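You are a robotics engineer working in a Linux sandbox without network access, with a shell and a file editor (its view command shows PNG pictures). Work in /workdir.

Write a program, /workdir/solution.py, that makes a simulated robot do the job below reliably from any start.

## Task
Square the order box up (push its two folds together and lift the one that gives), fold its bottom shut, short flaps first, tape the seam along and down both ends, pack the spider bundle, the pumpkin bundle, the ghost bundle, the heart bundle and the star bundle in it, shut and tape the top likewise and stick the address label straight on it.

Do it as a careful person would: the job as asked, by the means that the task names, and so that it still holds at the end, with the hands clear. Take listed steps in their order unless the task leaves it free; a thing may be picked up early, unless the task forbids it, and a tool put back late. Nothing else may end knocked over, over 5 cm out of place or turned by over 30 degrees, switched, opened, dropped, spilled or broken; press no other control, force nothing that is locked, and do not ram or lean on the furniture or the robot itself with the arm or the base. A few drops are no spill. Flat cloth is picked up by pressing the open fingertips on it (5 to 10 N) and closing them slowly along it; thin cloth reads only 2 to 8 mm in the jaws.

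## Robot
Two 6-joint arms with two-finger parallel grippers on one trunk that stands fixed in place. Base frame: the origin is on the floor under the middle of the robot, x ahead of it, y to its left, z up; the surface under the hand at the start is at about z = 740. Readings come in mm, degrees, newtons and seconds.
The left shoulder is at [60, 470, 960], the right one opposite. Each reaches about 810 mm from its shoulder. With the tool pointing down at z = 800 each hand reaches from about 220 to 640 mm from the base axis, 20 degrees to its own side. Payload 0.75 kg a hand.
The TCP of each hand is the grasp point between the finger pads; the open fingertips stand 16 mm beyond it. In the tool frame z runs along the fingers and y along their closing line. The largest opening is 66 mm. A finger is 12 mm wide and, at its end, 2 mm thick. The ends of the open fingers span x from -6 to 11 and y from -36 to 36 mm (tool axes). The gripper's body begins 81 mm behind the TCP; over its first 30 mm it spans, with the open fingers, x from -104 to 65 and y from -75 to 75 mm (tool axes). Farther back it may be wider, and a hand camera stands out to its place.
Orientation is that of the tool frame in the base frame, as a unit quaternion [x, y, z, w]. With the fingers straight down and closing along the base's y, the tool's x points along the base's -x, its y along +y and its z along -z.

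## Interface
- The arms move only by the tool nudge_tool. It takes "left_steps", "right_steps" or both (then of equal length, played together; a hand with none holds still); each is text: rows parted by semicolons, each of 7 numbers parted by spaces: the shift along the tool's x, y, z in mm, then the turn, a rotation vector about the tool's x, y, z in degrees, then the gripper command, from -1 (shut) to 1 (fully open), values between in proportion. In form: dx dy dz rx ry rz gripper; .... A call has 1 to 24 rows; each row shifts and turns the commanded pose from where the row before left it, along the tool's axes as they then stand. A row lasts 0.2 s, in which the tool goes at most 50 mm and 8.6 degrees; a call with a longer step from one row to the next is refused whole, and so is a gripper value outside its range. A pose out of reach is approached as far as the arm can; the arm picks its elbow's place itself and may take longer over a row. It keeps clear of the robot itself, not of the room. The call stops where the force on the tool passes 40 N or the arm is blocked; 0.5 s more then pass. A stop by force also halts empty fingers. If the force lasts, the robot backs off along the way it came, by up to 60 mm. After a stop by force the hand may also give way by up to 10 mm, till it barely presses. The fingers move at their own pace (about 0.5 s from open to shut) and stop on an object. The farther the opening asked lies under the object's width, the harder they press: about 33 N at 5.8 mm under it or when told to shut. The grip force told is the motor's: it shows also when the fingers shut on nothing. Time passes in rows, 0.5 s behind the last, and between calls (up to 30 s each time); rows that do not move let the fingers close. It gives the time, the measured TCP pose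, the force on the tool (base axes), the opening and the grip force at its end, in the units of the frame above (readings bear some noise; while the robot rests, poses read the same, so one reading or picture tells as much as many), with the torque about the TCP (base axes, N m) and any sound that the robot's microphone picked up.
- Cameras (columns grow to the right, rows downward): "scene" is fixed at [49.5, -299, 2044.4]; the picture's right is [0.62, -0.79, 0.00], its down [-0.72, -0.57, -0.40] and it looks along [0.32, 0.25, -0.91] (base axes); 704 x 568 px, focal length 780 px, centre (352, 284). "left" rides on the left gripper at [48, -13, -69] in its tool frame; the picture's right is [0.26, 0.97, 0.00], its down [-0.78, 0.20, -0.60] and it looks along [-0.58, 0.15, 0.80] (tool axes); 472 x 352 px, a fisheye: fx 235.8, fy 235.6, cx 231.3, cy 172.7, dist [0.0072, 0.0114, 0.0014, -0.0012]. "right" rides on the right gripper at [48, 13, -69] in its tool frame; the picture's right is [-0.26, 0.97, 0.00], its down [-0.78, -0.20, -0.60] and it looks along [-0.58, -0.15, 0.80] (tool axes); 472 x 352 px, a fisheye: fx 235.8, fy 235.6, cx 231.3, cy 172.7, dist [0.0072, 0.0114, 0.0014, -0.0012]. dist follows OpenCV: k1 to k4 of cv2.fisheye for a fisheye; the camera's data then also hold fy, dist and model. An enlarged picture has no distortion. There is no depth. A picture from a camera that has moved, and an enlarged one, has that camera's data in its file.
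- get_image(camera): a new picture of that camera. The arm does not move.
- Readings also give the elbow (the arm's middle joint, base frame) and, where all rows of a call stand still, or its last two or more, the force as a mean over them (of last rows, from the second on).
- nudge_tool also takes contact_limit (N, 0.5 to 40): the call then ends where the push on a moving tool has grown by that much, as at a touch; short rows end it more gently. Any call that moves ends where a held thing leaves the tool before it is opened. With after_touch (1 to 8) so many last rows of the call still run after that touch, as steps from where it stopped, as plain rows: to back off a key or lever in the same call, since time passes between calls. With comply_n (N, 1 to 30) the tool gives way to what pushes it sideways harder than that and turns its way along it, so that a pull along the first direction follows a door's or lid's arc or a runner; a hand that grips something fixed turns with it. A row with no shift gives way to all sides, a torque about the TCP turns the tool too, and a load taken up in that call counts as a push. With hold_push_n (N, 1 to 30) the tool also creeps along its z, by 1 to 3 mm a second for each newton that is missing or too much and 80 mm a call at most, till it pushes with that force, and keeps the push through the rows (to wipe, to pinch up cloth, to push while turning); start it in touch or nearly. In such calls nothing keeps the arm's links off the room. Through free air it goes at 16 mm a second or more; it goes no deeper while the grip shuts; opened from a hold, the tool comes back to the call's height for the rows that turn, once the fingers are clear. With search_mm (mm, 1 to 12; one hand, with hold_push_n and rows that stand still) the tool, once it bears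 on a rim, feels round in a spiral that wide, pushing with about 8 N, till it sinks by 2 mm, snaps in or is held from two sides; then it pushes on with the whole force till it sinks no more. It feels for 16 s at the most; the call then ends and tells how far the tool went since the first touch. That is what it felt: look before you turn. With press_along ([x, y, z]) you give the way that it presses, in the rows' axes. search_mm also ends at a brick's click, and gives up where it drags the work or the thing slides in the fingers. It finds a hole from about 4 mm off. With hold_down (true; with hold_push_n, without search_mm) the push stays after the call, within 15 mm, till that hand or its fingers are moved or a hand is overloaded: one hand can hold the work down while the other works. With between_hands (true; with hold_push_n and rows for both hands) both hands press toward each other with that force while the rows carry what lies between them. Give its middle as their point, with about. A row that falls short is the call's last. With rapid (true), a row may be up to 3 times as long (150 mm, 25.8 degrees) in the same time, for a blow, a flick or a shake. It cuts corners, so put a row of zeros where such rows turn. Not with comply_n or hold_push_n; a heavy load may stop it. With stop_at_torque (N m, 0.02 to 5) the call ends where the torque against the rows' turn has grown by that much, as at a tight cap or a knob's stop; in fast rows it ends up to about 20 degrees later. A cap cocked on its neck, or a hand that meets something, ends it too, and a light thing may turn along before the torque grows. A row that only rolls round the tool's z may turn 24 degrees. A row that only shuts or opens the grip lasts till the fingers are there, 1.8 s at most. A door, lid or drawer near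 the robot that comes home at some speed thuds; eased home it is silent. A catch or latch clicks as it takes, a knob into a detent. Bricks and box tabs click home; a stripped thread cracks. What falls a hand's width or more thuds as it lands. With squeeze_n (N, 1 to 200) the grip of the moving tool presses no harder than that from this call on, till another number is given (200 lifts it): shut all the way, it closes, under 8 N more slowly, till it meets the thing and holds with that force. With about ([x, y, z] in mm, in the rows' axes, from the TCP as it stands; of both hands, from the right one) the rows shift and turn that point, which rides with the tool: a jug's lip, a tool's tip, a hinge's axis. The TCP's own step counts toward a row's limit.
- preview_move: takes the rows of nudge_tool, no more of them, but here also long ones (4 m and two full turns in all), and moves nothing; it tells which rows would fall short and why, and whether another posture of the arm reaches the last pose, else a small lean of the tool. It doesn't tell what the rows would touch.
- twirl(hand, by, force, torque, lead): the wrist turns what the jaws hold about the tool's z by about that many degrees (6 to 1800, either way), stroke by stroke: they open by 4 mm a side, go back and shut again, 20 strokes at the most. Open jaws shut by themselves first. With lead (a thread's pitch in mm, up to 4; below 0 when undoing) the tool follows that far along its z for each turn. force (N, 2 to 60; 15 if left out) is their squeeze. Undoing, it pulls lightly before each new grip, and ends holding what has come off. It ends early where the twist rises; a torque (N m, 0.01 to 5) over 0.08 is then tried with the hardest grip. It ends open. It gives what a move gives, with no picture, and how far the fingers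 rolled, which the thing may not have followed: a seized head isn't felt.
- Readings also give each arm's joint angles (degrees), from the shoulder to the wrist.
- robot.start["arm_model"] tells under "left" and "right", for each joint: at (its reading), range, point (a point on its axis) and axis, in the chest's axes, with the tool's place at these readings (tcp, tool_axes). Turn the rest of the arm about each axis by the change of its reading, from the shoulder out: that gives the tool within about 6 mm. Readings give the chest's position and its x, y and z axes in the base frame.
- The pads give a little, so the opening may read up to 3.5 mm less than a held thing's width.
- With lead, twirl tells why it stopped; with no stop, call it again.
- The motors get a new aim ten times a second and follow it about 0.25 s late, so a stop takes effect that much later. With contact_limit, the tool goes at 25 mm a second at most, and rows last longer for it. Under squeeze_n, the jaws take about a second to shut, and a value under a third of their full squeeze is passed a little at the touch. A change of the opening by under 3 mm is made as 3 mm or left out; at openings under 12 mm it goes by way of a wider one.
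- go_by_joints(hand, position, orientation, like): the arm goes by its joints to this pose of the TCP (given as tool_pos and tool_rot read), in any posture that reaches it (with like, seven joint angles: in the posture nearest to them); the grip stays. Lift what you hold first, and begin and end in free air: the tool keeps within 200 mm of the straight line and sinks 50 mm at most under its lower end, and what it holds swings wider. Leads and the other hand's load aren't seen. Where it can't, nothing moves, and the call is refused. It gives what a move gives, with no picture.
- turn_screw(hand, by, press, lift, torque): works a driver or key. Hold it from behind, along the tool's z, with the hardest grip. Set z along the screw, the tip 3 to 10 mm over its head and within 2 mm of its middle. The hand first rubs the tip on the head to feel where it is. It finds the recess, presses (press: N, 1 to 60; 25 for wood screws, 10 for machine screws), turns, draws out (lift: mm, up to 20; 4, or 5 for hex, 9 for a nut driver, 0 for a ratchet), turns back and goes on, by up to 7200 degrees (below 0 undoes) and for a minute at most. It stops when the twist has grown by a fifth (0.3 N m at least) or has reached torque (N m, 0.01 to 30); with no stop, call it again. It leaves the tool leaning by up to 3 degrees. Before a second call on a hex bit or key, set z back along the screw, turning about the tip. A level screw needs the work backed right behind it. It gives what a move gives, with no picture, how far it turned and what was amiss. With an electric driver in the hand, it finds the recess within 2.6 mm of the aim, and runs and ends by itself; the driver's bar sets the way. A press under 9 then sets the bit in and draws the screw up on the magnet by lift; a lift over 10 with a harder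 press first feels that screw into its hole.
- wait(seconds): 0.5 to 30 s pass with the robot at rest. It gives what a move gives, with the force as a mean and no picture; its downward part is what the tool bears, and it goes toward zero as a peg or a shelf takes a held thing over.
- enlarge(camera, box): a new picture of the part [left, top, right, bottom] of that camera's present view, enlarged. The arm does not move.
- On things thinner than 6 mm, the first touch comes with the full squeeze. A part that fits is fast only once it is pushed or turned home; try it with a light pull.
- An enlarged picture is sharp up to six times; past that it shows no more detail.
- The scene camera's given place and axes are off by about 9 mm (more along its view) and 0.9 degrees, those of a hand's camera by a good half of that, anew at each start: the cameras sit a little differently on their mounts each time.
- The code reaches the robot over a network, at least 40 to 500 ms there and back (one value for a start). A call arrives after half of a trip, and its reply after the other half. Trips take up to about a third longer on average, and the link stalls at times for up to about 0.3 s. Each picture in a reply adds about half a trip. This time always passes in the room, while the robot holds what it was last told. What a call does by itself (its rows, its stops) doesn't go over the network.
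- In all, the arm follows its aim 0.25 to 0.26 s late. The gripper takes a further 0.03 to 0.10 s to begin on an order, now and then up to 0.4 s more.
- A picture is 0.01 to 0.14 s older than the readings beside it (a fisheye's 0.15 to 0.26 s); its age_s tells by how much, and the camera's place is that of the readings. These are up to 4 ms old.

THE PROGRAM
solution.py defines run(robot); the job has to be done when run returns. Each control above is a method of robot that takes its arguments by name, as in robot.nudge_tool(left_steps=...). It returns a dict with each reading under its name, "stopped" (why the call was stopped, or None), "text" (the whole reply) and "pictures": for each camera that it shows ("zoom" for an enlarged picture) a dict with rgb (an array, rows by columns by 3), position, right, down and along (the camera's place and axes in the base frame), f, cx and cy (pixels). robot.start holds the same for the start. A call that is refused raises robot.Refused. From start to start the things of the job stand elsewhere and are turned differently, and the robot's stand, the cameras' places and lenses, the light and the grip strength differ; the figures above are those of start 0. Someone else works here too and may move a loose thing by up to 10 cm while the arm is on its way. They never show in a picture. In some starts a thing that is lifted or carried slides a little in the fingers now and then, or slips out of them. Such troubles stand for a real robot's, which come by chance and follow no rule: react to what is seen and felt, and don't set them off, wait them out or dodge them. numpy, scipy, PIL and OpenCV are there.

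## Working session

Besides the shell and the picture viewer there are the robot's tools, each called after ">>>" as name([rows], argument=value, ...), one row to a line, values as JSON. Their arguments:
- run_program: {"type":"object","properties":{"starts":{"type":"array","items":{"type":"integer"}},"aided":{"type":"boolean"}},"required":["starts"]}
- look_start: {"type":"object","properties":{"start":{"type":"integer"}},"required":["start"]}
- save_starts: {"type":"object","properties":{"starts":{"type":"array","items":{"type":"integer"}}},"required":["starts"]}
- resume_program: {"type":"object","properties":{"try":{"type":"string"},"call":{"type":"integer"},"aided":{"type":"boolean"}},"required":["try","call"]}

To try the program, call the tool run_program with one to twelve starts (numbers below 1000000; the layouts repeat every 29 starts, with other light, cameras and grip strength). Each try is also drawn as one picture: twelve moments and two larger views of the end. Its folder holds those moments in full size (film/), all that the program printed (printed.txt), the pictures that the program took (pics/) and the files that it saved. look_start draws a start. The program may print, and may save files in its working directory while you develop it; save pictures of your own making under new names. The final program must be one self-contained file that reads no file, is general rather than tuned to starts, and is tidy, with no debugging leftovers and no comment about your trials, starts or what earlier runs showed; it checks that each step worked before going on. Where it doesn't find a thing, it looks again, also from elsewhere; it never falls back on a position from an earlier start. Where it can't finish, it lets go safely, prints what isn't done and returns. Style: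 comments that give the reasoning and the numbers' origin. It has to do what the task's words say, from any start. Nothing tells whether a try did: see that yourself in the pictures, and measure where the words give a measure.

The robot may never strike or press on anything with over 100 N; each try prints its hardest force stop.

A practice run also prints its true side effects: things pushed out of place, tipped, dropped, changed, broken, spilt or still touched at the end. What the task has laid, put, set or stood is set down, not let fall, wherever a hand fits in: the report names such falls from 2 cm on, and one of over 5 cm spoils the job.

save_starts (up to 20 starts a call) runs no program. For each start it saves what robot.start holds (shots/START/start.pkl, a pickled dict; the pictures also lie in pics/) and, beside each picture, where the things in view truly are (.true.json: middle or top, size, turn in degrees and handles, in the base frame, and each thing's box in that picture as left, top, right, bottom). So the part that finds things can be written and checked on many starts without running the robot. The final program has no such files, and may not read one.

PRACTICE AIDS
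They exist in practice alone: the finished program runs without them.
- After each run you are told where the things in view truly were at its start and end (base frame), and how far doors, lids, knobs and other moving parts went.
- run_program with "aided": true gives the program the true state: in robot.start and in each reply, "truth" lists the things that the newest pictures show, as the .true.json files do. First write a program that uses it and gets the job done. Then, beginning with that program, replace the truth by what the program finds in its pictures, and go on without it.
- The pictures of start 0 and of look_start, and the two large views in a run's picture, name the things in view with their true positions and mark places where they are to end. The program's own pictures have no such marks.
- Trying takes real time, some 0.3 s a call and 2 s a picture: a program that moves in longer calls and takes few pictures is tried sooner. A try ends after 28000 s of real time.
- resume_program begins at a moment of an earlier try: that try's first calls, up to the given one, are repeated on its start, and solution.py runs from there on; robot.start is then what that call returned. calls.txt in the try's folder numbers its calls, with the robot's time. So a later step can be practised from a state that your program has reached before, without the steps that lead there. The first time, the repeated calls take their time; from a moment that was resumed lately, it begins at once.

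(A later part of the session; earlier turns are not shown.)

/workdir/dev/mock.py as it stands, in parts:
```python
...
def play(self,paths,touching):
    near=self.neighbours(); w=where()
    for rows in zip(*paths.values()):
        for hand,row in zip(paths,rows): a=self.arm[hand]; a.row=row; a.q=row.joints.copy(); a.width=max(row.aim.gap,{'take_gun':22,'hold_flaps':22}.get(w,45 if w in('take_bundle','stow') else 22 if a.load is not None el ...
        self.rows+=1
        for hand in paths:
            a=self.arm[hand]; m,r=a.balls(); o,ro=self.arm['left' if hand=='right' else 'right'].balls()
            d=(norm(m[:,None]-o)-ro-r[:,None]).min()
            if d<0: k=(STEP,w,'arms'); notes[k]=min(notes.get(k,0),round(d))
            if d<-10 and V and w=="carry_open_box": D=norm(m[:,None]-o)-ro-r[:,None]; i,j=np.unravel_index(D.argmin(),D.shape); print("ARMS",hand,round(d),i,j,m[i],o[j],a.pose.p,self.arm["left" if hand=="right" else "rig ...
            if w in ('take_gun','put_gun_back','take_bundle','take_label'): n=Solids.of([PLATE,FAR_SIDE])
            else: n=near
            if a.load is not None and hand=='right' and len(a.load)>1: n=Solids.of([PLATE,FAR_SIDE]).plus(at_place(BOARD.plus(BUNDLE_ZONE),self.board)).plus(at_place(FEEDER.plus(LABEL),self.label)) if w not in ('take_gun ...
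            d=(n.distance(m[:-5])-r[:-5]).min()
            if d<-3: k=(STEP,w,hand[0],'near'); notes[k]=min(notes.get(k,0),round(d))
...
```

```bash
cd /workdir; sed 's/if d<-10 and V and w=="carry_open_box"/if d<-8 and w=="lead_roller" and STEP==4/' dev/mock.py > /tmp/mock2.py; python3 /tmp/mock2.py 22 | grep ARMS | awk 'NR%3==1' | cut -c1-200; sed -n '/^BODY_BALLS/,/return middles/p' src/1_base.py | head -40
```

```text
ARMS right -9 23 15 [ 364.9 -107.2 1026.7] [ 357.7  -32.6 1009. ] [ 342.7  -67.5 1116.6] [373.9 -58.4 909.5]
ARMS right -17 23 15 [ 352.5  -98.6 1027.6] [ 357.7  -32.6 1009. ] [ 328.3  -57.4 1116.1] [373.9 -58.4 909.5]
ARMS right -23 23 15 [ 340.1  -90.  1028.7] [ 357.7  -32.6 1009. ] [ 314.   -47.4 1115.5] [373.9 -58.4 909.5]
ARMS right -25 23 15 [ 327.7  -81.4 1029.8] [ 357.7  -32.6 1009. ] [ 299.6  -37.3 1115. ] [373.9 -58.4 909.5]
ARMS right -24 23 15 [ 315.3  -72.8 1030.5] [ 357.7  -32.6 1009. ] [ 285.   -27.1 1113.8] [373.9 -58.4 909.5]
ARMS right -19 23 15 [ 302.9  -64.1 1031.1] [ 357.7  -32.6 1009. ] [ 270.3  -16.8 1112.3] [373.9 -58.4 909.5]
ARMS right -11 23 15 [ 290.3  -55.4 1031.9] [ 357.7  -32.6 1009. ] [ 255.7   -6.5 1110.7] [373.9 -58.4 909.5]
BODY_BALLS = np.array([[0, y, -119, 23] for y in (-53, -26, 0, 26, 53)]
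                      + [[46, 0, -94, 25], [-45, 0, -145, 18], [-86, 0, -132, 26], [0, 0, -155, 40], [0, 0, -212, 40]], float)


def balls(hand, q, gap, load=None):
    """Middles and radii of balls that cover the arm, its hand and what that holds."""
    elbow, wrist, p, R = links(hand, q)
    finger = FINGER_BALLS + [0, gap / 2, 0, 0]
    tool = np.vstack([finger, finger * [1, -1, 1, 1], BODY_BALLS] + ([] if load is None else [load]))
    t = np.linspace(0.14, 1, 7)[:, None]
    arm = [a[..., None, :] + (b - a)[..., None, :] * t for a, b in ((wrist, elbow), (elbow, SHOULDER[hand]))]
    middles = np.concatenate([p[..., None, :] + tool[:, :3] @ np.swapaxes(R, -1, -2), *arm], axis=-2)
    return middles, np.r_[tool[:, 3], [38] * 7, [52] * 7]
```

>>> run_program(starts=[126,131,133,134,137,139,140,143,144,138,124,129], aided=false)

```text
start 126: the program ran to its end; ended at 1586 s after 727 calls; force stops 0; side effects: none; picture: runs/083_start126/film.png
truly, at the start (base frame, mm): spider bundle middle [317.0, 163.0, 769.0], turned 90.0 degrees; order box inside top [381.0, -80.0, 818.0], turned -101.0 degrees; pumpkin bundle middle [409.0, 116.0, 769.0], turned 90.0 degrees; ghost bundle middle [409.0, 210.0, 769.0], turned 90.0 degrees; heart bundle middle [504.0, 116.0, 769.0], turned 90.0 degrees; star bundle middle [504.0, 210.0, 769.0], turned 90.0 degrees; address label middle [601.0, -364.0, 815.0], turned -91.0 degrees; order box front bottom flap middle [337.0, -71.0, 742.0], turned to 0.0 degrees (shut 90.0, open 0.0); order box left bottom flap middle [348.0, -38.0, 748.0], turned to 0.0 degrees (shut 90.0, open 0.0); order box back bottom flap middle [310.0, -219.0, 751.0], turned to 0.0 degrees (shut 90.0, open 0.0); order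 box left wall middle [426.0, -52.0, 748.0], turned to 2.0 degrees (shut 90.0, open 0.0); order box back wall middle [392.0, -234.0, 751.0], turned to 178.0 degrees (shut 90.0, open 0.0); order box front top flap middle [502.0, -102.0, 742.0], turned to 0.0 degrees (shut 90.0, open 0.0); order box left top flap middle [505.0, -67.0, 748.0], turned to 0.0 degrees (shut 90.0, open 0.0); order box back top flap middle [475.0, -250.0, 751.0], turned to 0.0 degrees (shut 90.0, open 0.0); order picking board middle [412.0, 163.0, 747.0], turned 90.0 degrees
truly, at the end (base frame, mm): order box middle [477.0, -188.0, 787.0], turned -91.0 degrees; spider bundle middle [434.0, -188.0, 759.0], turned -5.0 degrees; order box inside top [401.0, -186.0, 748.0], turned -91.0 degrees; pumpkin bundle middle [437.0, -256.0, 762.0], turned 91.0 degrees; ghost bundle middle [443.0, -124.0, 762.0], turned 85.0 degrees; heart bundle middle [401.0, -26.0, 755.0], turned -172.0 degrees; star bundle middle [504.0, 210.0, 769.0], turned 90.0 degrees; address label middle [601.0, -364.0, 815.0], turned -91.0 degrees; folded orange t-shirt middle [480.0, -785.0, 771.0], turned -89.0 degrees; red tape gun middle [485.0, -560.0, 769.0], turned 3.0 degrees; folded orange t-shirt middle [490.0, -781.0, 750.0], turned -91.0 degrees; air coupler middle [535.0, 660.0, 770.0], turned -90.0 degrees; red dot pointer middle [535.0, 730.0, 772.0], turned -90.0 degrees; order box right top flap middle [398.0, -299.0, 867.0], turned to 0.2 degrees (shut 90.0, open 0.0); lock ring middle [603.0, 660.0, 758.0], turned -90.0 degrees; large washer middle [603.0, 730.0, 762.0], turned -90.0 degrees
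truly, parts that move: order box front bottom flap turns from 90 (shut) to 0 (open) degrees: 0 at the start, -0.8 to 90.7 on the way, 90.1 at the end; order box left bottom flap turns from 90 (shut) to 0 (open) degrees: 0 at the start, -39.1 to 141 on the way, 89.8 at the end; order box back bottom flap turns from 90 (shut) to 0 (open) degrees: 0 at the start, -6 to 90.7 on the way, 90 at the end; order box left wall turns from 90 (shut) to 0 (open) degrees: 2 at the start, 2 to 135 on the way, 89 at the end; order box back wall turns from 90 (shut) to 0 (open) degrees: 178 at the start, 45 to 178 on the way, 91 at the end; order box front top flap turns from 90 (shut) to 0 (open) degrees: 0 at the start, -0.7 to 2.3 on the way, -0.5 at the end; order box left top flap turns from 90 (shut) to 0 (open) degrees: 0 at the start, 0 to 0 on the way, -0 at the end; order box back top flap turns from 90 (shut) to 0 (open) degrees: 0 at the start, -0.1 to 7.5 on the way, -0.1 at the end
727 FAILED pack the heart bundle Trouble('the next bundle is not to be found') [('again', 1814), ('attempt', 2421), ('locate_bundles', 2450), ('seek', 1492)]
9@570

start 131: the program ran to its end; ended at 1441 s after 657 calls; force stops 0; side effects: none; picture: runs/083_start131/film.png
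truly, at the start (base frame, mm): order box middle [490.0, -19.0, 742.0], turned -110.0 degrees; spider bundle middle [546.0, 248.0, 769.0], turned -94.0 degrees; order box inside top [453.0, -6.0, 818.0], turned -110.0 degrees; pumpkin bundle middle [457.0, 301.0, 769.0], turned -94.0 degrees; ghost bundle middle [451.0, 207.0, 769.0], turned -94.0 degrees; heart bundle middle [362.0, 307.0, 769.0], turned -94.0 degrees; star bundle middle [356.0, 214.0, 769.0], turned -94.0 degrees; address label middle [639.0, -268.0, 815.0], turned -87.0 degrees; order box back bottom flap middle [360.0, -132.0, 751.0], turned to 0.0 degrees (shut 90.0, open 0.0); order box front bottom flap middle [411.0, 9.0, 742.0], turned to 0.0 degrees (shut 90.0, open 0.0); order box left bottom flap middle [426.0, 41.0, 748.0], turned to 0.0 degrees (shut 90.0, open 0.0); order box back wall middle [439.0, -160.0, 751.0], turned to 178.0 degrees (shut 90.0, open 0.0); order box left wall middle [502.0, 14.0, 748.0], turned to 2.0 degrees (shut 90.0, open 0.0); order box back top flap middle [518.0, -189.0, 751.0], turned to 0.0 degrees (shut 90.0, open 0.0); order picking board middle [451.0, 254.0, 747.0], turned -94.0 degrees; order box front top flap middle [569.0, -48.0, 742.0], turned to 0.0 degrees (shut 90.0, open 0.0)
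truly, at the end (base frame, mm): order box middle [446.0, -33.0, 787.0], turned -52.0 degrees; order box inside top [385.0, -80.0, 748.0], turned -52.0 degrees; address label middle [418.0, -60.0, 835.0], turned 38.0 degrees; folded orange t-shirt middle [480.0, -685.0, 771.0], turned -89.0 degrees; folded orange t-shirt middle [490.0, -681.0, 750.0], turned -91.0 degrees; red tape gun middle [458.0, -456.0, 769.0], turned -11.0 degrees; spacer ring middle [535.0, 480.0, 764.0], turned -90.0 degrees; dust cap middle [535.0, 410.0, 760.0], turned -90.0 degrees
truly, parts that move: order box back bottom flap turns from 90 (shut) to 0 (open) degrees: 0 at the start, -6.2 to 90.5 on the way, 90 at the end; order box front bottom flap turns from 90 (shut) to 0 (open) degrees: 0 at the start, 0 to 90.5 on the way, 90 at the end; order box left bottom flap turns from 90 (shut) to 0 (open) degrees: 0 at the start, -40 to 139.7 on the way, 89.7 at the end; order box back wall turns from 90 (shut) to 0 (open) degrees: 178 at the start, 45 to 178 on the way, 90.9 at the end; order box left wall turns from 90 (shut) to 0 (open) degrees: 2 at the start, 2 to 135 on the way, 89.1 at the end; order box back top flap turns from 90 (shut) to 0 (open) degrees: 0 at the start, 0 to 90.3 on the way, 89.7 at the end; order box front top flap turns from 90 (shut) to 0 (open) degrees: 0 at the start, -0.2 to 90.3 on the way, 90.3 at the end; order box left top flap turns from 90 (shut) to 0 (open) degrees: 0 at the start, -23.8 to 131.6 on the way, 90 at the end
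DONE

start 133: the program ran to its end; ended at 1699 s after 786 calls; force stops 0; side effects: none; picture: runs/083_start133/film.png
truly, at the start (base frame, mm): order box middle [444.0, -106.0, 742.0], turned -88.0 degrees; spider bundle middle [357.0, 115.0, 769.0], turned 171.0 degrees; order box inside top [404.0, -108.0, 818.0], turned -88.0 degrees; pumpkin bundle middle [418.0, 198.0, 769.0], turned 171.0 degrees; ghost bundle middle [325.0, 214.0, 769.0], turned 171.0 degrees; heart bundle middle [433.0, 292.0, 769.0], turned 171.0 degrees; star bundle middle [340.0, 307.0, 769.0], turned 171.0 degrees; address label middle [628.0, -270.0, 815.0], turned -93.0 degrees; order picking board middle [372.0, 209.0, 747.0], turned 171.0 degrees; dust cap middle [535.0, 360.0, 760.0], turned -90.0 degrees; order box left bottom flap middle [362.0, -74.0, 748.0], turned to 0.0 degrees (shut 90.0, open 0.0); order box front bottom flap middle [360.0, -109.0, 742.0], turned to 0.0 degrees (shut 90.0, open 0.0); order box left wall middle [442.0, -71.0, 748.0], turned to 2.0 degrees (shut 90.0, open 0.0); spacer ring middle [535.0, 430.0, 764.0], turned -90.0 degrees; focus lens middle [600.0, 360.0, 763.0], turned -90.0 degrees; order box back bottom flap middle [366.0, -259.0, 751.0], turned to 0.0 degrees (shut 90.0, open 0.0)
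truly, at the end (base frame, mm): order box middle [439.0, -12.0, 787.0], turned -47.0 degrees; address label middle [411.0, -41.0, 835.0], turned 44.0 degrees; folded orange t-shirt middle [480.0, -735.0, 771.0], turned -89.0 degrees; folded orange t-shirt middle [490.0, -731.0, 750.0], turned -91.0 degrees; red tape gun middle [459.0, -464.0, 769.0], turned 7.0 degrees; spacer ring middle [535.0, 430.0, 764.0], turned -90.0 degrees; mounting parts board middle [600.0, 745.0, 757.0], turned -90.0 degrees
truly, parts that move: order box left bottom flap turns from 90 (shut) to 0 (open) degrees: 0 at the start, -38.3 to 140.2 on the way, 89.7 at the end; order box front bottom flap turns from 90 (shut) to 0 (open) degrees: 0 at the start, -1.5 to 90.5 on the way, 90 at the end; order box left wall turns from 90 (shut) to 0 (open) degrees: 2 at the start, 2 to 135 on the way, 89.2 at the end; order box back bottom flap turns from 90 (shut) to 0 (open) degrees: 0 at the start, -5.8 to 90.6 on the way, 90 at the end; order box back wall turns from 90 (shut) to 0 (open) degrees: 178 at the start, 45 to 178 on the way, 90.8 at the end; order box left top flap turns from 90 (shut) to 0 (open) degrees: 0 at the start, -21.9 to 131.6 on the way, 90 at the end; order box front top flap turns from 90 (shut) to 0 (open) degrees: 0 at the start, -0.4 to 90.3 on the way, 90.3 at the end; order box back top flap turns from 90 (shut) to 0 (open) degrees: 0 at the start, 0 to 90.3 on the way, 89.6 at the end
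786 FAILED stick the label on Trouble('the label does not lie straight on the box') [('stick_label', 2545), ('again', 2773), ('again', 1814), ('rub_label', 2624)]
13@677

start 134: the program ran to its end; ended at 1541 s after 686 calls; force stops 0; side effects: none; picture: runs/083_start134/film.png
truly, at the start (base frame, mm): order box middle [440.0, -94.0, 742.0], turned -109.0 degrees; spider bundle middle [502.0, 210.0, 769.0], turned -90.0 degrees; order box inside top [403.0, -81.0, 818.0], turned -109.0 degrees; pumpkin bundle middle [411.0, 258.0, 769.0], turned -90.0 degrees; ghost bundle middle [410.0, 164.0, 769.0], turned -90.0 degrees; heart bundle middle [316.0, 258.0, 769.0], turned -90.0 degrees; star bundle middle [315.0, 164.0, 769.0], turned -90.0 degrees; address label middle [590.0, -318.0, 815.0], turned -88.0 degrees; order box left bottom flap middle [376.0, -35.0, 748.0], turned to 0.0 degrees (shut 90.0, open 0.0); order box front bottom flap middle [361.0, -67.0, 742.0], turned to 0.0 degrees (shut 90.0, open 0.0); order box left wall middle [451.0, -60.0, 748.0], turned to 2.0 degrees (shut 90.0, open 0.0); order box back bottom flap middle [312.0, -209.0, 751.0], turned to 0.0 degrees (shut 90.0, open 0.0); order box back wall middle [392.0, -236.0, 751.0], turned to 178.0 degrees (shut 90.0, open 0.0); order box left top flap middle [527.0, -86.0, 748.0], turned to 0.0 degrees (shut 90.0, open 0.0); order box front top flap middle [519.0, -121.0, 742.0], turned to 0.0 degrees (shut 90.0, open 0.0); order box back top flap middle [471.0, -263.0, 751.0], turned to 0.0 degrees (shut 90.0, open 0.0)
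truly, at the end (base frame, mm): order box middle [449.0, -12.0, 787.0], turned -52.0 degrees; address label middle [420.0, -37.0, 835.0], turned 38.0 degrees; folded orange t-shirt middle [430.0, -735.0, 771.0], turned -89.0 degrees; folded orange t-shirt middle [440.0, -730.0, 750.0], turned -91.0 degrees; red tape gun middle [436.0, -491.0, 769.0], turned 10.0 degrees; spacer ring middle [485.0, 430.0, 764.0], turned -90.0 degrees
truly, parts that move: order box left bottom flap turns from 90 (shut) to 0 (open) degrees: 0 at the start, -39.9 to 140 on the way, 89.7 at the end; order box front bottom flap turns from 90 (shut) to 0 (open) degrees: 0 at the start, -1.7 to 90.4 on the way, 90 at the end; order box left wall turns from 90 (shut) to 0 (open) degrees: 2 at the start, 2 to 135 on the way, 89.2 at the end; order box back bottom flap turns from 90 (shut) to 0 (open) degrees: 0 at the start, -8.2 to 90.4 on the way, 90 at the end; order box back wall turns from 90 (shut) to 0 (open) degrees: 178 at the start, 45 to 178 on the way, 90.8 at the end; order box left top flap turns from 90 (shut) to 0 (open) degrees: 0 at the start, -23.8 to 131.7 on the way, 90 at the end; order box front top flap turns from 90 (shut) to 0 (open) degrees: 0 at the start, -0.3 to 90.3 on the way, 90.3 at the end; order box back top flap turns from 90 (shut) to 0 (open) degrees: 0 at the start, -0.7 to 90.3 on the way, 89.7 at the end
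DONE

start 137: the program ran to its end; ended at 2437 s after 1129 calls; force stops 1, the hardest at 40 N; side effects: none; picture: runs/083_start137/film.png
truly, at the start (base frame, mm): order box middle [479.0, -51.0, 742.0], turned -70.0 degrees; spider bundle middle [532.0, 210.0, 769.0], turned -88.0 degrees; order box inside top [441.0, -64.0, 818.0], turned -70.0 degrees; pumpkin bundle middle [439.0, 254.0, 769.0], turned -88.0 degrees; ghost bundle middle [442.0, 160.0, 769.0], turned -88.0 degrees; heart bundle middle [344.0, 251.0, 769.0], turned -88.0 degrees; star bundle middle [347.0, 157.0, 769.0], turned -88.0 degrees; address label middle [652.0, -331.0, 815.0], turned -89.0 degrees; order box left bottom flap middle [391.0, -45.0, 748.0], turned to 0.0 degrees (shut 90.0, open 0.0); order box front bottom flap middle [400.0, -79.0, 742.0], turned to 0.0 degrees (shut 90.0, open 0.0); order box left wall middle [467.0, -18.0, 748.0], turned to 2.0 degrees (shut 90.0, open 0.0); order picking board middle [437.0, 207.0, 747.0], turned -88.0 degrees; order box back bottom flap middle [450.0, -220.0, 751.0], turned to 0.0 degrees (shut 90.0, open 0.0); order box left top flap middle [542.0, 9.0, 748.0], turned to 0.0 degrees (shut 90.0, open 0.0); order box back wall middle [529.0, -192.0, 751.0], turned to 178.0 degrees (shut 90.0, open 0.0); order box front top flap middle [558.0, -23.0, 742.0], turned to 0.0 degrees (shut 90.0, open 0.0)
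truly, at the end (base frame, mm): order box middle [456.0, -43.0, 787.0], turned -51.0 degrees; order box inside top [396.0, -92.0, 748.0], turned -51.0 degrees; address label middle [430.0, -66.0, 835.0], turned 39.0 degrees; folded orange t-shirt middle [480.0, -735.0, 771.0], turned -89.0 degrees; folded orange t-shirt middle [490.0, -731.0, 750.0], turned -91.0 degrees; air coupler middle [535.0, 710.0, 770.0], turned -90.0 degrees; red dot pointer middle [535.0, 780.0, 772.0], turned -90.0 degrees; red tape gun middle [476.0, -441.0, 769.0], turned -6.0 degrees; lock ring middle [603.0, 710.0, 758.0], turned -90.0 degrees; spacer ring middle [535.0, 430.0, 764.0], turned -90.0 degrees; mounting parts board middle [600.0, 745.0, 757.0], turned -90.0 degrees; large washer middle [603.0, 780.0, 762.0], turned -90.0 degrees
truly, parts that move: order box left bottom flap turns from 90 (shut) to 0 (open) degrees: 0 at the start, -39.5 to 141 on the way, 89.7 at the end; order box front bottom flap turns from 90 (shut) to 0 (open) degrees: 0 at the start, -1.5 to 90.4 on the way, 90 at the end; order box left wall turns from 90 (shut) to 0 (open) degrees: 2 at the start, 2 to 104.9 on the way, 89.2 at the end; order box back bottom flap turns from 90 (shut) to 0 (open) degrees: 0 at the start, -6.5 to 90.5 on the way, 90 at the end; order box left top flap turns from 90 (shut) to 0 (open) degrees: 0 at the start, -24.6 to 131.6 on the way, 90 at the end; order box back wall turns from 90 (shut) to 0 (open) degrees: 178 at the start, 45 to 178 on the way, 90.8 at the end; order box front top flap turns from 90 (shut) to 0 (open) degrees: 0 at the start, -0.6 to 90.3 on the way, 90.3 at the end; order box back top flap turns from 90 (shut) to 0 (open) degrees: 0 at the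 start, -0.5 to 90.3 on the way, 89.7 at the end
DONE

start 139: the program ran to its end; ended at 1888 s after 822 calls; force stops 0; side effects: none; picture: runs/083_start139/film.png
truly, at the start (base frame, mm): spider bundle middle [347.0, 354.0, 769.0], turned 6.0 degrees; order box inside top [423.0, -57.0, 818.0], turned -121.0 degrees; pumpkin bundle middle [309.0, 257.0, 769.0], turned 6.0 degrees; ghost bundle middle [403.0, 267.0, 769.0], turned 6.0 degrees; heart bundle middle [319.0, 163.0, 769.0], turned 6.0 degrees; star bundle middle [413.0, 173.0, 769.0], turned 6.0 degrees; address label middle [612.0, -294.0, 815.0], turned -96.0 degrees; order box front bottom flap middle [385.0, -34.0, 742.0], turned to 0.0 degrees (shut 90.0, open 0.0); order box left bottom flap middle [407.0, -6.0, 748.0], turned to 0.0 degrees (shut 90.0, open 0.0); order box back bottom flap middle [308.0, -163.0, 751.0], turned to 0.0 degrees (shut 90.0, open 0.0); order picking board middle [357.0, 259.0, 747.0], turned 6.0 degrees; order box left wall middle [475.0, -47.0, 748.0], turned to 2.0 degrees (shut 90.0, open 0.0); order box back wall middle [380.0, -206.0, 751.0], turned to 178.0 degrees (shut 90.0, open 0.0); order box left top flap middle [544.0, -88.0, 748.0], turned to 0.0 degrees (shut 90.0, open 0.0); order box front top flap middle [529.0, -121.0, 742.0], turned to 0.0 degrees (shut 90.0, open 0.0); order box back top flap middle [452.0, -249.0, 751.0], turned to 0.0 degrees (shut 90.0, open 0.0)
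truly, at the end (base frame, mm): order box middle [452.0, -12.0, 787.0], turned -51.0 degrees; address label middle [425.0, -38.0, 835.0], turned 39.0 degrees; folded orange t-shirt middle [480.0, -735.0, 771.0], turned -89.0 degrees; folded orange t-shirt middle [490.0, -731.0, 750.0], turned -91.0 degrees; air coupler middle [535.0, 710.0, 770.0], turned -90.0 degrees; red dot pointer middle [535.0, 780.0, 772.0], turned -90.0 degrees; red tape gun middle [447.0, -447.0, 769.0], turned 13.0 degrees; lock ring middle [603.0, 710.0, 758.0], turned -90.0 degrees; spacer ring middle [535.0, 430.0, 764.0], turned -90.0 degrees; mounting parts board middle [600.0, 745.0, 757.0], turned -90.0 degrees; large washer middle [603.0, 780.0, 762.0], turned -90.0 degrees
truly, parts that move: order box front bottom flap turns from 90 (shut) to 0 (open) degrees: 0 at the start, -1.9 to 90.4 on the way, 90 at the end; order box left bottom flap turns from 90 (shut) to 0 (open) degrees: 0 at the start, -40.1 to 140.5 on the way, 89.7 at the end; order box back bottom flap turns from 90 (shut) to 0 (open) degrees: 0 at the start, -7 to 90.5 on the way, 90 at the end; order box left wall turns from 90 (shut) to 0 (open) degrees: 2 at the start, 2 to 135 on the way, 89.3 at the end; order box back wall turns from 90 (shut) to 0 (open) degrees: 178 at the start, 45 to 178 on the way, 90.7 at the end; order box left top flap turns from 90 (shut) to 0 (open) degrees: 0 at the start, -24.2 to 131.6 on the way, 90 at the end; order box front top flap turns from 90 (shut) to 0 (open) degrees: 0 at the start, -0.2 to 90.3 on the way, 90.3 at the end; order box back top flap turns from 90 (shut) to 0 (open) degrees: 0 at the start, -0.7 to 90.3 on the way, 89.7 at the end
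DONE

start 140: the program ran to its end; ended at 1556 s after 727 calls; force stops 0; side effects: none; picture: runs/083_start140/film.png
truly, at the start (base frame, mm): order box middle [389.0, -120.0, 742.0], turned -109.0 degrees; spider bundle middle [513.0, 160.0, 769.0], turned -87.0 degrees; order box inside top [352.0, -107.0, 818.0], turned -109.0 degrees; pumpkin bundle middle [419.0, 202.0, 769.0], turned -87.0 degrees; ghost bundle middle [424.0, 108.0, 769.0], turned -87.0 degrees; heart bundle middle [324.0, 197.0, 769.0], turned -87.0 degrees; star bundle middle [329.0, 103.0, 769.0], turned -87.0 degrees; address label middle [590.0, -340.0, 815.0], turned -78.0 degrees; order picking board middle [418.0, 155.0, 747.0], turned -87.0 degrees; dust cap middle [485.0, 310.0, 760.0], turned -90.0 degrees; order box left bottom flap middle [325.0, -61.0, 748.0], turned to 0.0 degrees (shut 90.0, open 0.0); order box front bottom flap middle [310.0, -93.0, 742.0], turned to 0.0 degrees (shut 90.0, open 0.0); focus lens middle [550.0, 310.0, 763.0], turned -90.0 degrees; spacer ring middle [485.0, 380.0, 764.0], turned -90.0 degrees; order box back bottom flap middle [261.0, -235.0, 751.0], turned to 0.0 degrees (shut 90.0, open 0.0); order box left wall middle [401.0, -87.0, 748.0], turned to 2.0 degrees (shut 90.0, open 0.0)
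truly, at the end (base frame, mm): order box middle [439.0, -41.0, 787.0], turned -44.0 degrees; order box inside top [385.0, -96.0, 748.0], turned -44.0 degrees; address label middle [412.0, -66.0, 835.0], turned 46.0 degrees; red tape gun middle [406.0, -544.0, 769.0], turned 6.0 degrees; folded orange t-shirt middle [430.0, -785.0, 771.0], turned -89.0 degrees; folded orange t-shirt middle [440.0, -781.0, 750.0], turned -91.0 degrees; spacer ring middle [485.0, 380.0, 764.0], turned -90.0 degrees
truly, parts that move: order box left bottom flap turns from 90 (shut) to 0 (open) degrees: 0 at the start, -40 to 139.7 on the way, 89.7 at the end; order box front bottom flap turns from 90 (shut) to 0 (open) degrees: 0 at the start, -1.5 to 90.3 on the way, 90 at the end; order box back bottom flap turns from 90 (shut) to 0 (open) degrees: 0 at the start, -7.3 to 90.3 on the way, 90 at the end; order box left wall turns from 90 (shut) to 0 (open) degrees: 2 at the start, 2 to 135 on the way, 89.3 at the end; order box back wall turns from 90 (shut) to 0 (open) degrees: 178 at the start, 45 to 178 on the way, 90.7 at the end; order box left top flap turns from 90 (shut) to 0 (open) degrees: 0 at the start, -24.6 to 131.7 on the way, 90 at the end; order box front top flap turns from 90 (shut) to 0 (open) degrees: 0 at the start, -1.5 to 90.3 on the way, 90.3 at the end; order box back top flap turns from 90 (shut) to 0 (open) degrees: 0 at the start, 0 to 90.3 on the way, 89.7 at the end
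DONE

start 143: the program ran to its end; ended at 1917 s after 914 calls; force stops 1, the hardest at 40 N; side effects: none; picture: runs/083_start143/film.png
truly, at the start (base frame, mm): order box middle [477.0, -6.0, 742.0], turned -87.0 degrees; spider bundle middle [558.0, 248.0, 769.0], turned -88.0 degrees; order box inside top [437.0, -8.0, 818.0], turned -87.0 degrees; pumpkin bundle middle [465.0, 291.0, 769.0], turned -88.0 degrees; ghost bundle middle [469.0, 197.0, 769.0], turned -88.0 degrees; heart bundle middle [370.0, 287.0, 769.0], turned -88.0 degrees; star bundle middle [374.0, 193.0, 769.0], turned -88.0 degrees; address label middle [703.0, -240.0, 815.0], turned -104.0 degrees; order box front bottom flap middle [393.0, -10.0, 742.0], turned to 0.0 degrees (shut 90.0, open 0.0); order box left bottom flap middle [395.0, 25.0, 748.0], turned to 0.0 degrees (shut 90.0, open 0.0); order box back bottom flap middle [400.0, -160.0, 751.0], turned to 0.0 degrees (shut 90.0, open 0.0); order box left wall middle [475.0, 29.0, 748.0], turned to 2.0 degrees (shut 90.0, open 0.0); order picking board middle [464.0, 244.0, 747.0], turned -88.0 degrees; order box back wall middle [483.0, -156.0, 751.0], turned to 178.0 degrees (shut 90.0, open 0.0); order box left top flap middle [555.0, 32.0, 748.0], turned to 0.0 degrees (shut 90.0, open 0.0); order box front top flap middle [560.0, -2.0, 742.0], turned to 0.0 degrees (shut 90.0, open 0.0)
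truly, at the end (base frame, mm): order box middle [462.0, -22.0, 787.0], turned -53.0 degrees; order box inside top [401.0, -69.0, 748.0], turned -53.0 degrees; address label middle [435.0, -45.0, 836.0], turned 37.0 degrees; folded orange t-shirt middle [530.0, -685.0, 771.0], turned -89.0 degrees; folded orange t-shirt middle [540.0, -681.0, 750.0], turned -91.0 degrees; red tape gun middle [496.0, -384.0, 769.0], turned 20.0 degrees
truly, parts that move: order box front bottom flap turns from 90 (shut) to 0 (open) degrees: 0 at the start, -1.3 to 90.6 on the way, 90 at the end; order box left bottom flap turns from 90 (shut) to 0 (open) degrees: 0 at the start, -36 to 141.6 on the way, 89.8 at the end; order box back bottom flap turns from 90 (shut) to 0 (open) degrees: 0 at the start, -4.6 to 90.6 on the way, 90 at the end; order box left wall turns from 90 (shut) to 0 (open) degrees: 2 at the start, 2 to 135 on the way, 89.1 at the end; order box back wall turns from 90 (shut) to 0 (open) degrees: 178 at the start, 45 to 178 on the way, 90.9 at the end; order box left top flap turns from 90 (shut) to 0 (open) degrees: 0 at the start, -24 to 131.6 on the way, 90 at the end; order box front top flap turns from 90 (shut) to 0 (open) degrees: 0 at the start, -0.8 to 90.3 on the way, 90.3 at the end; order box back top flap turns from 90 (shut) to 0 (open) degrees: 0 at the start, -0.5 to 90.3 on the way, 89.7 at the end
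DONE

start 144: the program ran to its end; ended at 1395 s after 682 calls; force stops 0; side effects: none; picture: runs/083_start144/film.png
truly, at the start (base frame, mm): order box middle [457.0, -2.0, 742.0], turned -89.0 degrees; spider bundle middle [551.0, 257.0, 769.0], turned -90.0 degrees; order box inside top [418.0, -2.0, 818.0], turned -89.0 degrees; pumpkin bundle middle [459.0, 305.0, 769.0], turned -90.0 degrees; ghost bundle middle [458.0, 211.0, 769.0], turned -90.0 degrees; heart bundle middle [364.0, 306.0, 769.0], turned -90.0 degrees; star bundle middle [364.0, 212.0, 769.0], turned -90.0 degrees; address label middle [619.0, -249.0, 815.0], turned -96.0 degrees; order box front bottom flap middle [373.0, -3.0, 742.0], turned to 0.0 degrees (shut 90.0, open 0.0); order box left bottom flap middle [377.0, 32.0, 748.0], turned to 0.0 degrees (shut 90.0, open 0.0); order box back bottom flap middle [375.0, -153.0, 751.0], turned to 0.0 degrees (shut 90.0, open 0.0); order box left wall middle [457.0, 33.0, 748.0], turned to 2.0 degrees (shut 90.0, open 0.0); order box back wall middle [459.0, -152.0, 751.0], turned to 178.0 degrees (shut 90.0, open 0.0); order picking board middle [456.0, 258.0, 747.0], turned -90.0 degrees; order box left top flap middle [537.0, 35.0, 748.0], turned to 0.0 degrees (shut 90.0, open 0.0); order box front top flap middle [541.0, 0.0, 742.0], turned to 0.0 degrees (shut 90.0, open 0.0)
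truly, at the end (base frame, mm): order box middle [472.0, -19.0, 787.0], turned -61.0 degrees; address label middle [438.0, -38.0, 835.0], turned 29.0 degrees; folded orange t-shirt middle [480.0, -684.0, 771.0], turned -89.0 degrees; folded orange t-shirt middle [490.0, -680.0, 750.0], turned -91.0 degrees; air coupler middle [535.0, 760.0, 770.0], turned -90.0 degrees; red dot pointer middle [535.0, 830.0, 772.0], turned -90.0 degrees; spacer ring middle [535.0, 480.0, 764.0], turned -90.0 degrees; red tape gun middle [470.0, -411.0, 769.0], turned 17.0 degrees; lock ring middle [603.0, 760.0, 758.0], turned -90.0 degrees; dust cap middle [535.0, 410.0, 760.0], turned -90.0 degrees
truly, parts that move: order box front bottom flap turns from 90 (shut) to 0 (open) degrees: 0 at the start, -1.5 to 90.5 on the way, 90 at the end; order box left bottom flap turns from 90 (shut) to 0 (open) degrees: 0 at the start, -39 to 140.4 on the way, 89.7 at the end; order box back bottom flap turns from 90 (shut) to 0 (open) degrees: 0 at the start, -6 to 90.5 on the way, 90 at the end; order box left wall turns from 90 (shut) to 0 (open) degrees: 2 at the start, 2 to 135 on the way, 89.4 at the end; order box back wall turns from 90 (shut) to 0 (open) degrees: 178 at the start, 45 to 178 on the way, 90.6 at the end; order box left top flap turns from 90 (shut) to 0 (open) degrees: 0 at the start, -22.9 to 131.7 on the way, 90 at the end; order box front top flap turns from 90 (shut) to 0 (open) degrees: 0 at the start, 0 to 90.3 on the way, 90.3 at the end; order box back top flap turns from 90 (shut) to 0 (open) degrees: 0 at the start, -0.9 to 90.3 on the way, 89.8 at the end
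DONE

start 138: the program ran to its end; ended at 1423 s after 697 calls; force stops 0; side effects: none; picture: runs/083_start138/film.png
truly, at the start (base frame, mm): order box middle [511.0, 10.0, 742.0], turned -118.0 degrees; spider bundle middle [318.0, 255.0, 769.0], turned 95.0 degrees; order box inside top [476.0, 29.0, 818.0], turned -118.0 degrees; pumpkin bundle middle [414.0, 217.0, 769.0], turned 95.0 degrees; ghost bundle middle [406.0, 310.0, 769.0], turned 95.0 degrees; heart bundle middle [509.0, 225.0, 769.0], turned 95.0 degrees; star bundle middle [500.0, 319.0, 769.0], turned 95.0 degrees; address label middle [614.0, -194.0, 815.0], turned -109.0 degrees; order picking board middle [413.0, 264.0, 747.0], turned 95.0 degrees; order box back bottom flap middle [367.0, -83.0, 751.0], turned to 0.0 degrees (shut 90.0, open 0.0); order box left bottom flap middle [456.0, 78.0, 748.0], turned to 0.0 degrees (shut 90.0, open 0.0); order box front bottom flap middle [437.0, 49.0, 742.0], turned to 0.0 degrees (shut 90.0, open 0.0); order box back wall middle [441.0, -122.0, 751.0], turned to 178.0 degrees (shut 90.0, open 0.0); order box left wall middle [527.0, 41.0, 748.0], turned to 2.0 degrees (shut 90.0, open 0.0); order box back top flap middle [515.0, -162.0, 751.0], turned to 0.0 degrees (shut 90.0, open 0.0); dust cap middle [535.0, 460.0, 760.0], turned -90.0 degrees
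truly, at the end (base frame, mm): order box middle [405.0, 22.0, 787.0], turned -47.0 degrees; address label middle [376.0, -3.0, 836.0], turned 43.0 degrees; folded orange t-shirt middle [480.0, -635.0, 771.0], turned -89.0 degrees; folded orange t-shirt middle [490.0, -631.0, 750.0], turned -91.0 degrees; red tape gun middle [453.0, -382.0, 769.0], turned -5.0 degrees
truly, parts that move: order box back bottom flap turns from 90 (shut) to 0 (open) degrees: 0 at the start, -7.4 to 90.4 on the way, 90 at the end; order box left bottom flap turns from 90 (shut) to 0 (open) degrees: 0 at the start, -39.8 to 140.4 on the way, 89.8 at the end; order box front bottom flap turns from 90 (shut) to 0 (open) degrees: 0 at the start, -0.4 to 90.4 on the way, 90 at the end; order box back wall turns from 90 (shut) to 0 (open) degrees: 178 at the start, 45 to 178 on the way, 90.6 at the end; order box left wall turns from 90 (shut) to 0 (open) degrees: 2 at the start, 2 to 135 on the way, 89.4 at the end; order box back top flap turns from 90 (shut) to 0 (open) degrees: 0 at the start, 0 to 90.3 on the way, 89.7 at the end; order box left top flap turns from 90 (shut) to 0 (open) degrees: 0 at the start, -24.3 to 131.7 on the way, 90 at the end; order box front top flap turns from 90 (shut) to 0 (open) degrees: 0 at the start, 0 to 90.3 on the way, 90.3 at the end
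DONE

start 124: the program ran to its end; ended at 1727 s after 749 calls; force stops 0; side effects: none; picture: runs/083_start124/film.png
truly, at the start (base frame, mm): spider bundle middle [534.0, 92.0, 769.0], turned -91.0 degrees; order box inside top [415.0, -198.0, 818.0], turned -120.0 degrees; pumpkin bundle middle [442.0, 140.0, 769.0], turned -91.0 degrees; ghost bundle middle [441.0, 46.0, 769.0], turned -91.0 degrees; heart bundle middle [347.0, 141.0, 769.0], turned -91.0 degrees; star bundle middle [346.0, 47.0, 769.0], turned -91.0 degrees; address label middle [639.0, -380.0, 815.0], turned -88.0 degrees; order picking board middle [439.0, 93.0, 747.0], turned -91.0 degrees; order box left bottom flap middle [398.0, -147.0, 748.0], turned to 0.0 degrees (shut 90.0, open 0.0); order box front bottom flap middle [377.0, -175.0, 742.0], turned to 0.0 degrees (shut 90.0, open 0.0); dust cap middle [535.0, 260.0, 760.0], turned -90.0 degrees; order box back bottom flap middle [301.0, -304.0, 751.0], turned to 0.0 degrees (shut 90.0, open 0.0); order box left wall middle [467.0, -188.0, 748.0], turned to 2.0 degrees (shut 90.0, open 0.0); order box back wall middle [373.0, -347.0, 751.0], turned to 178.0 degrees (shut 90.0, open 0.0); focus lens middle [600.0, 260.0, 763.0], turned -90.0 degrees; spacer ring middle [535.0, 330.0, 764.0], turned -90.0 degrees
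truly, at the end (base frame, mm): order box middle [376.0, -78.0, 787.0], turned -34.0 degrees; order box inside top [333.0, -141.0, 748.0], turned -34.0 degrees; address label middle [355.0, -109.0, 835.0], turned 56.0 degrees; red tape gun middle [458.0, -598.0, 769.0], turned 13.0 degrees; folded orange t-shirt middle [480.0, -835.0, 771.0], turned -89.0 degrees; folded orange t-shirt middle [490.0, -831.0, 750.0], turned -91.0 degrees; mounting parts board middle [600.0, 645.0, 757.0], turned -90.0 degrees
truly, parts that move: order box left bottom flap turns from 90 (shut) to 0 (open) degrees: 0 at the start, -39.2 to 142.2 on the way, 89.7 at the end; order box front bottom flap turns from 90 (shut) to 0 (open) degrees: 0 at the start, -1.1 to 90.4 on the way, 90 at the end; order box back bottom flap turns from 90 (shut) to 0 (open) degrees: 0 at the start, -6.6 to 90.4 on the way, 90 at the end; order box left wall turns from 90 (shut) to 0 (open) degrees: 2 at the start, 2 to 135 on the way, 89.4 at the end; order box back wall turns from 90 (shut) to 0 (open) degrees: 178 at the start, 45 to 178 on the way, 90.6 at the end; order box left top flap turns from 90 (shut) to 0 (open) degrees: 0 at the start, -23.6 to 131.6 on the way, 90 at the end; order box front top flap turns from 90 (shut) to 0 (open) degrees: 0 at the start, -1 to 90.3 on the way, 90.3 at the end; order box back top flap turns from 90 (shut) to 0 (open) degrees: 0 at the start, 0 to 90.3 on the way, 89.7 at the end
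DONE

start 129: the program ran to its end; ended at 1447 s after 672 calls; force stops 0; side effects: none; picture: runs/083_start129/film.png
truly, at the start (base frame, mm): spider bundle middle [607.0, 237.0, 769.0], turned -91.0 degrees; order box inside top [457.0, -2.0, 818.0], turned -89.0 degrees; pumpkin bundle middle [516.0, 285.0, 769.0], turned -91.0 degrees; ghost bundle middle [514.0, 191.0, 769.0], turned -91.0 degrees; heart bundle middle [421.0, 287.0, 769.0], turned -91.0 degrees; star bundle middle [419.0, 193.0, 769.0], turned -91.0 degrees; address label middle [655.0, -239.0, 815.0], turned -103.0 degrees; order box back bottom flap middle [414.0, -152.0, 751.0], turned to 0.0 degrees (shut 90.0, open 0.0); order box front bottom flap middle [413.0, -2.0, 742.0], turned to 0.0 degrees (shut 90.0, open 0.0); order box left bottom flap middle [416.0, 33.0, 748.0], turned to 0.0 degrees (shut 90.0, open 0.0); order box back wall middle [498.0, -151.0, 751.0], turned to 178.0 degrees (shut 90.0, open 0.0); order box left wall middle [496.0, 34.0, 748.0], turned to 2.0 degrees (shut 90.0, open 0.0); order box back top flap middle [582.0, -150.0, 751.0], turned to 0.0 degrees (shut 90.0, open 0.0); order box front top flap middle [580.0, -1.0, 742.0], turned to 0.0 degrees (shut 90.0, open 0.0); order box left top flap middle [576.0, 35.0, 748.0], turned to 0.0 degrees (shut 90.0, open 0.0); order picking board middle [512.0, 238.0, 747.0], turned -91.0 degrees
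truly, at the end (base frame, mm): order box middle [470.0, -26.0, 787.0], turned -61.0 degrees; address label middle [435.0, -47.0, 835.0], turned 29.0 degrees; folded orange t-shirt middle [530.0, -685.0, 771.0], turned -89.0 degrees; folded orange t-shirt middle [540.0, -681.0, 750.0], turned -91.0 degrees; red tape gun middle [498.0, -443.0, 769.0], turned -4.0 degrees; spacer ring middle [585.0, 480.0, 764.0], turned -90.0 degrees
truly, parts that move: order box back bottom flap turns from 90 (shut) to 0 (open) degrees: 0 at the start, -6.1 to 90.4 on the way, 90 at the end; order box front bottom flap turns from 90 (shut) to 0 (open) degrees: 0 at the start, -1.8 to 90.4 on the way, 90 at the end; order box left bottom flap turns from 90 (shut) to 0 (open) degrees: 0 at the start, -39.6 to 142 on the way, 89.7 at the end; order box back wall turns from 90 (shut) to 0 (open) degrees: 178 at the start, 45 to 178 on the way, 90.7 at the end; order box left wall turns from 90 (shut) to 0 (open) degrees: 2 at the start, 2 to 135 on the way, 89.3 at the end; order box back top flap turns from 90 (shut) to 0 (open) degrees: 0 at the start, -0.2 to 90.3 on the way, 89.7 at the end; order box front top flap turns from 90 (shut) to 0 (open) degrees: 0 at the start, -0.6 to 90.3 on the way, 90.3 at the end; order box left top flap turns from 90 (shut) to 0 (open) degrees: 0 at the start, -22.8 to 131.6 on the way, 90 at the end
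DONE
```

```bash
cd /workdir; grep -nE "trying again|taping again|FAILED|STOP|found |thud" runs/083_start126/log.txt | head -40; echo; grep -nE "trying again|taping again|FAILED|STOP|found |thud" runs/083_start133/log.txt | head; wc -l src/*.py
```

```text
252:241 no tape; trying again
261:251 found [348.6 -96.8 -35.1] {'lying': False, 'shear': np.float64(89.01209422270179), 'flaps': array([87.1, 89.9, 87.9, 89.9]), 'far_flaps': 0.0}
376:333 no tape; trying again
385:343 found [348.3 -96.9 -34.9] {'lying': False, 'shear': np.float64(88.99225714594262), 'flaps': array([85.5, 90. , 87.1, 90. ]), 'far_flaps': 0.0}
688:590 the fingers have missed the heart bundle; trying again ['attempt', 'stow', 'take_bundle']
702:606 found [ 397.2 -188.9  -91.8] {'lying': False, 'shear': np.float64(91.01488266619533), 'flaps': array([ 2.2, -0.6,  0.2, -0.1]), 'far_flaps': 90}
755:625 the next bundle is not to be found; trying again ['attempt', 'locate_bundles', 'seek']
769:640 found [ 396.9 -189.   -91.9] {'lying': False, 'shear': np.float64(91.02125475736645), 'flaps': array([ 2.3, -0.5,  0. , -0.2]), 'far_flaps': 90}
822:659 the next bundle is not to be found; trying again ['attempt', 'locate_bundles', 'seek']
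836:674 found [ 396.8 -189.   -91.9] {'lying': False, 'shear': np.float64(91.00818392395821), 'flaps': array([ 3.8, -0.7, -0.1, -0.2]), 'far_flaps': 90}
889:693 the next bundle is not to be found; trying again ['attempt', 'locate_bundles', 'seek']
903:708 found [ 396.9 -188.9  -91.9] {'lying': False, 'shear': np.float64(91.02416238627102), 'flaps': array([ 4.4, -0.7,  0.1, -0. ]), 'far_flaps': 90}
956:727 FAILED pack the heart bundle Trouble('the next bundle is not to be found') [('again', 1814), ('attempt', 2421), ('locate_bundles', 2450), ('seek', 1492)]

818:730 the label does not lie straight on the box; trying again ['rub_label']
832:745 found [376.1 -64.5 -54.2] {'lying': False, 'shear': np.float64(91.35909354688094), 'flaps': array([88.2, 90. , 88. , 90. ]), 'far_flaps': 90}
846:758 the label does not lie straight on the box; trying again ['rub_label']
860:773 found [384.8 -62.2 -50.7] {'lying': False, 'shear': np.float64(91.54839754449367), 'flaps': array([87.9, 90. , 87.7, 89.9]), 'far_flaps': 90}
874:786 FAILED stick the label on Trouble('the label does not lie straight on the box') [('stick_label', 2545), ('again', 2773), ('again', 1814), ('rub_label', 2624)]
   228 src/1_base.py
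   438 src/2_vision.py
   303 src/3_motion.py
   152 src/4_things.py
   250 src/5_poses.py
   164 src/6_look.py
   219 src/7_plan.py
   883 src/8_job.py
  2637 total
```

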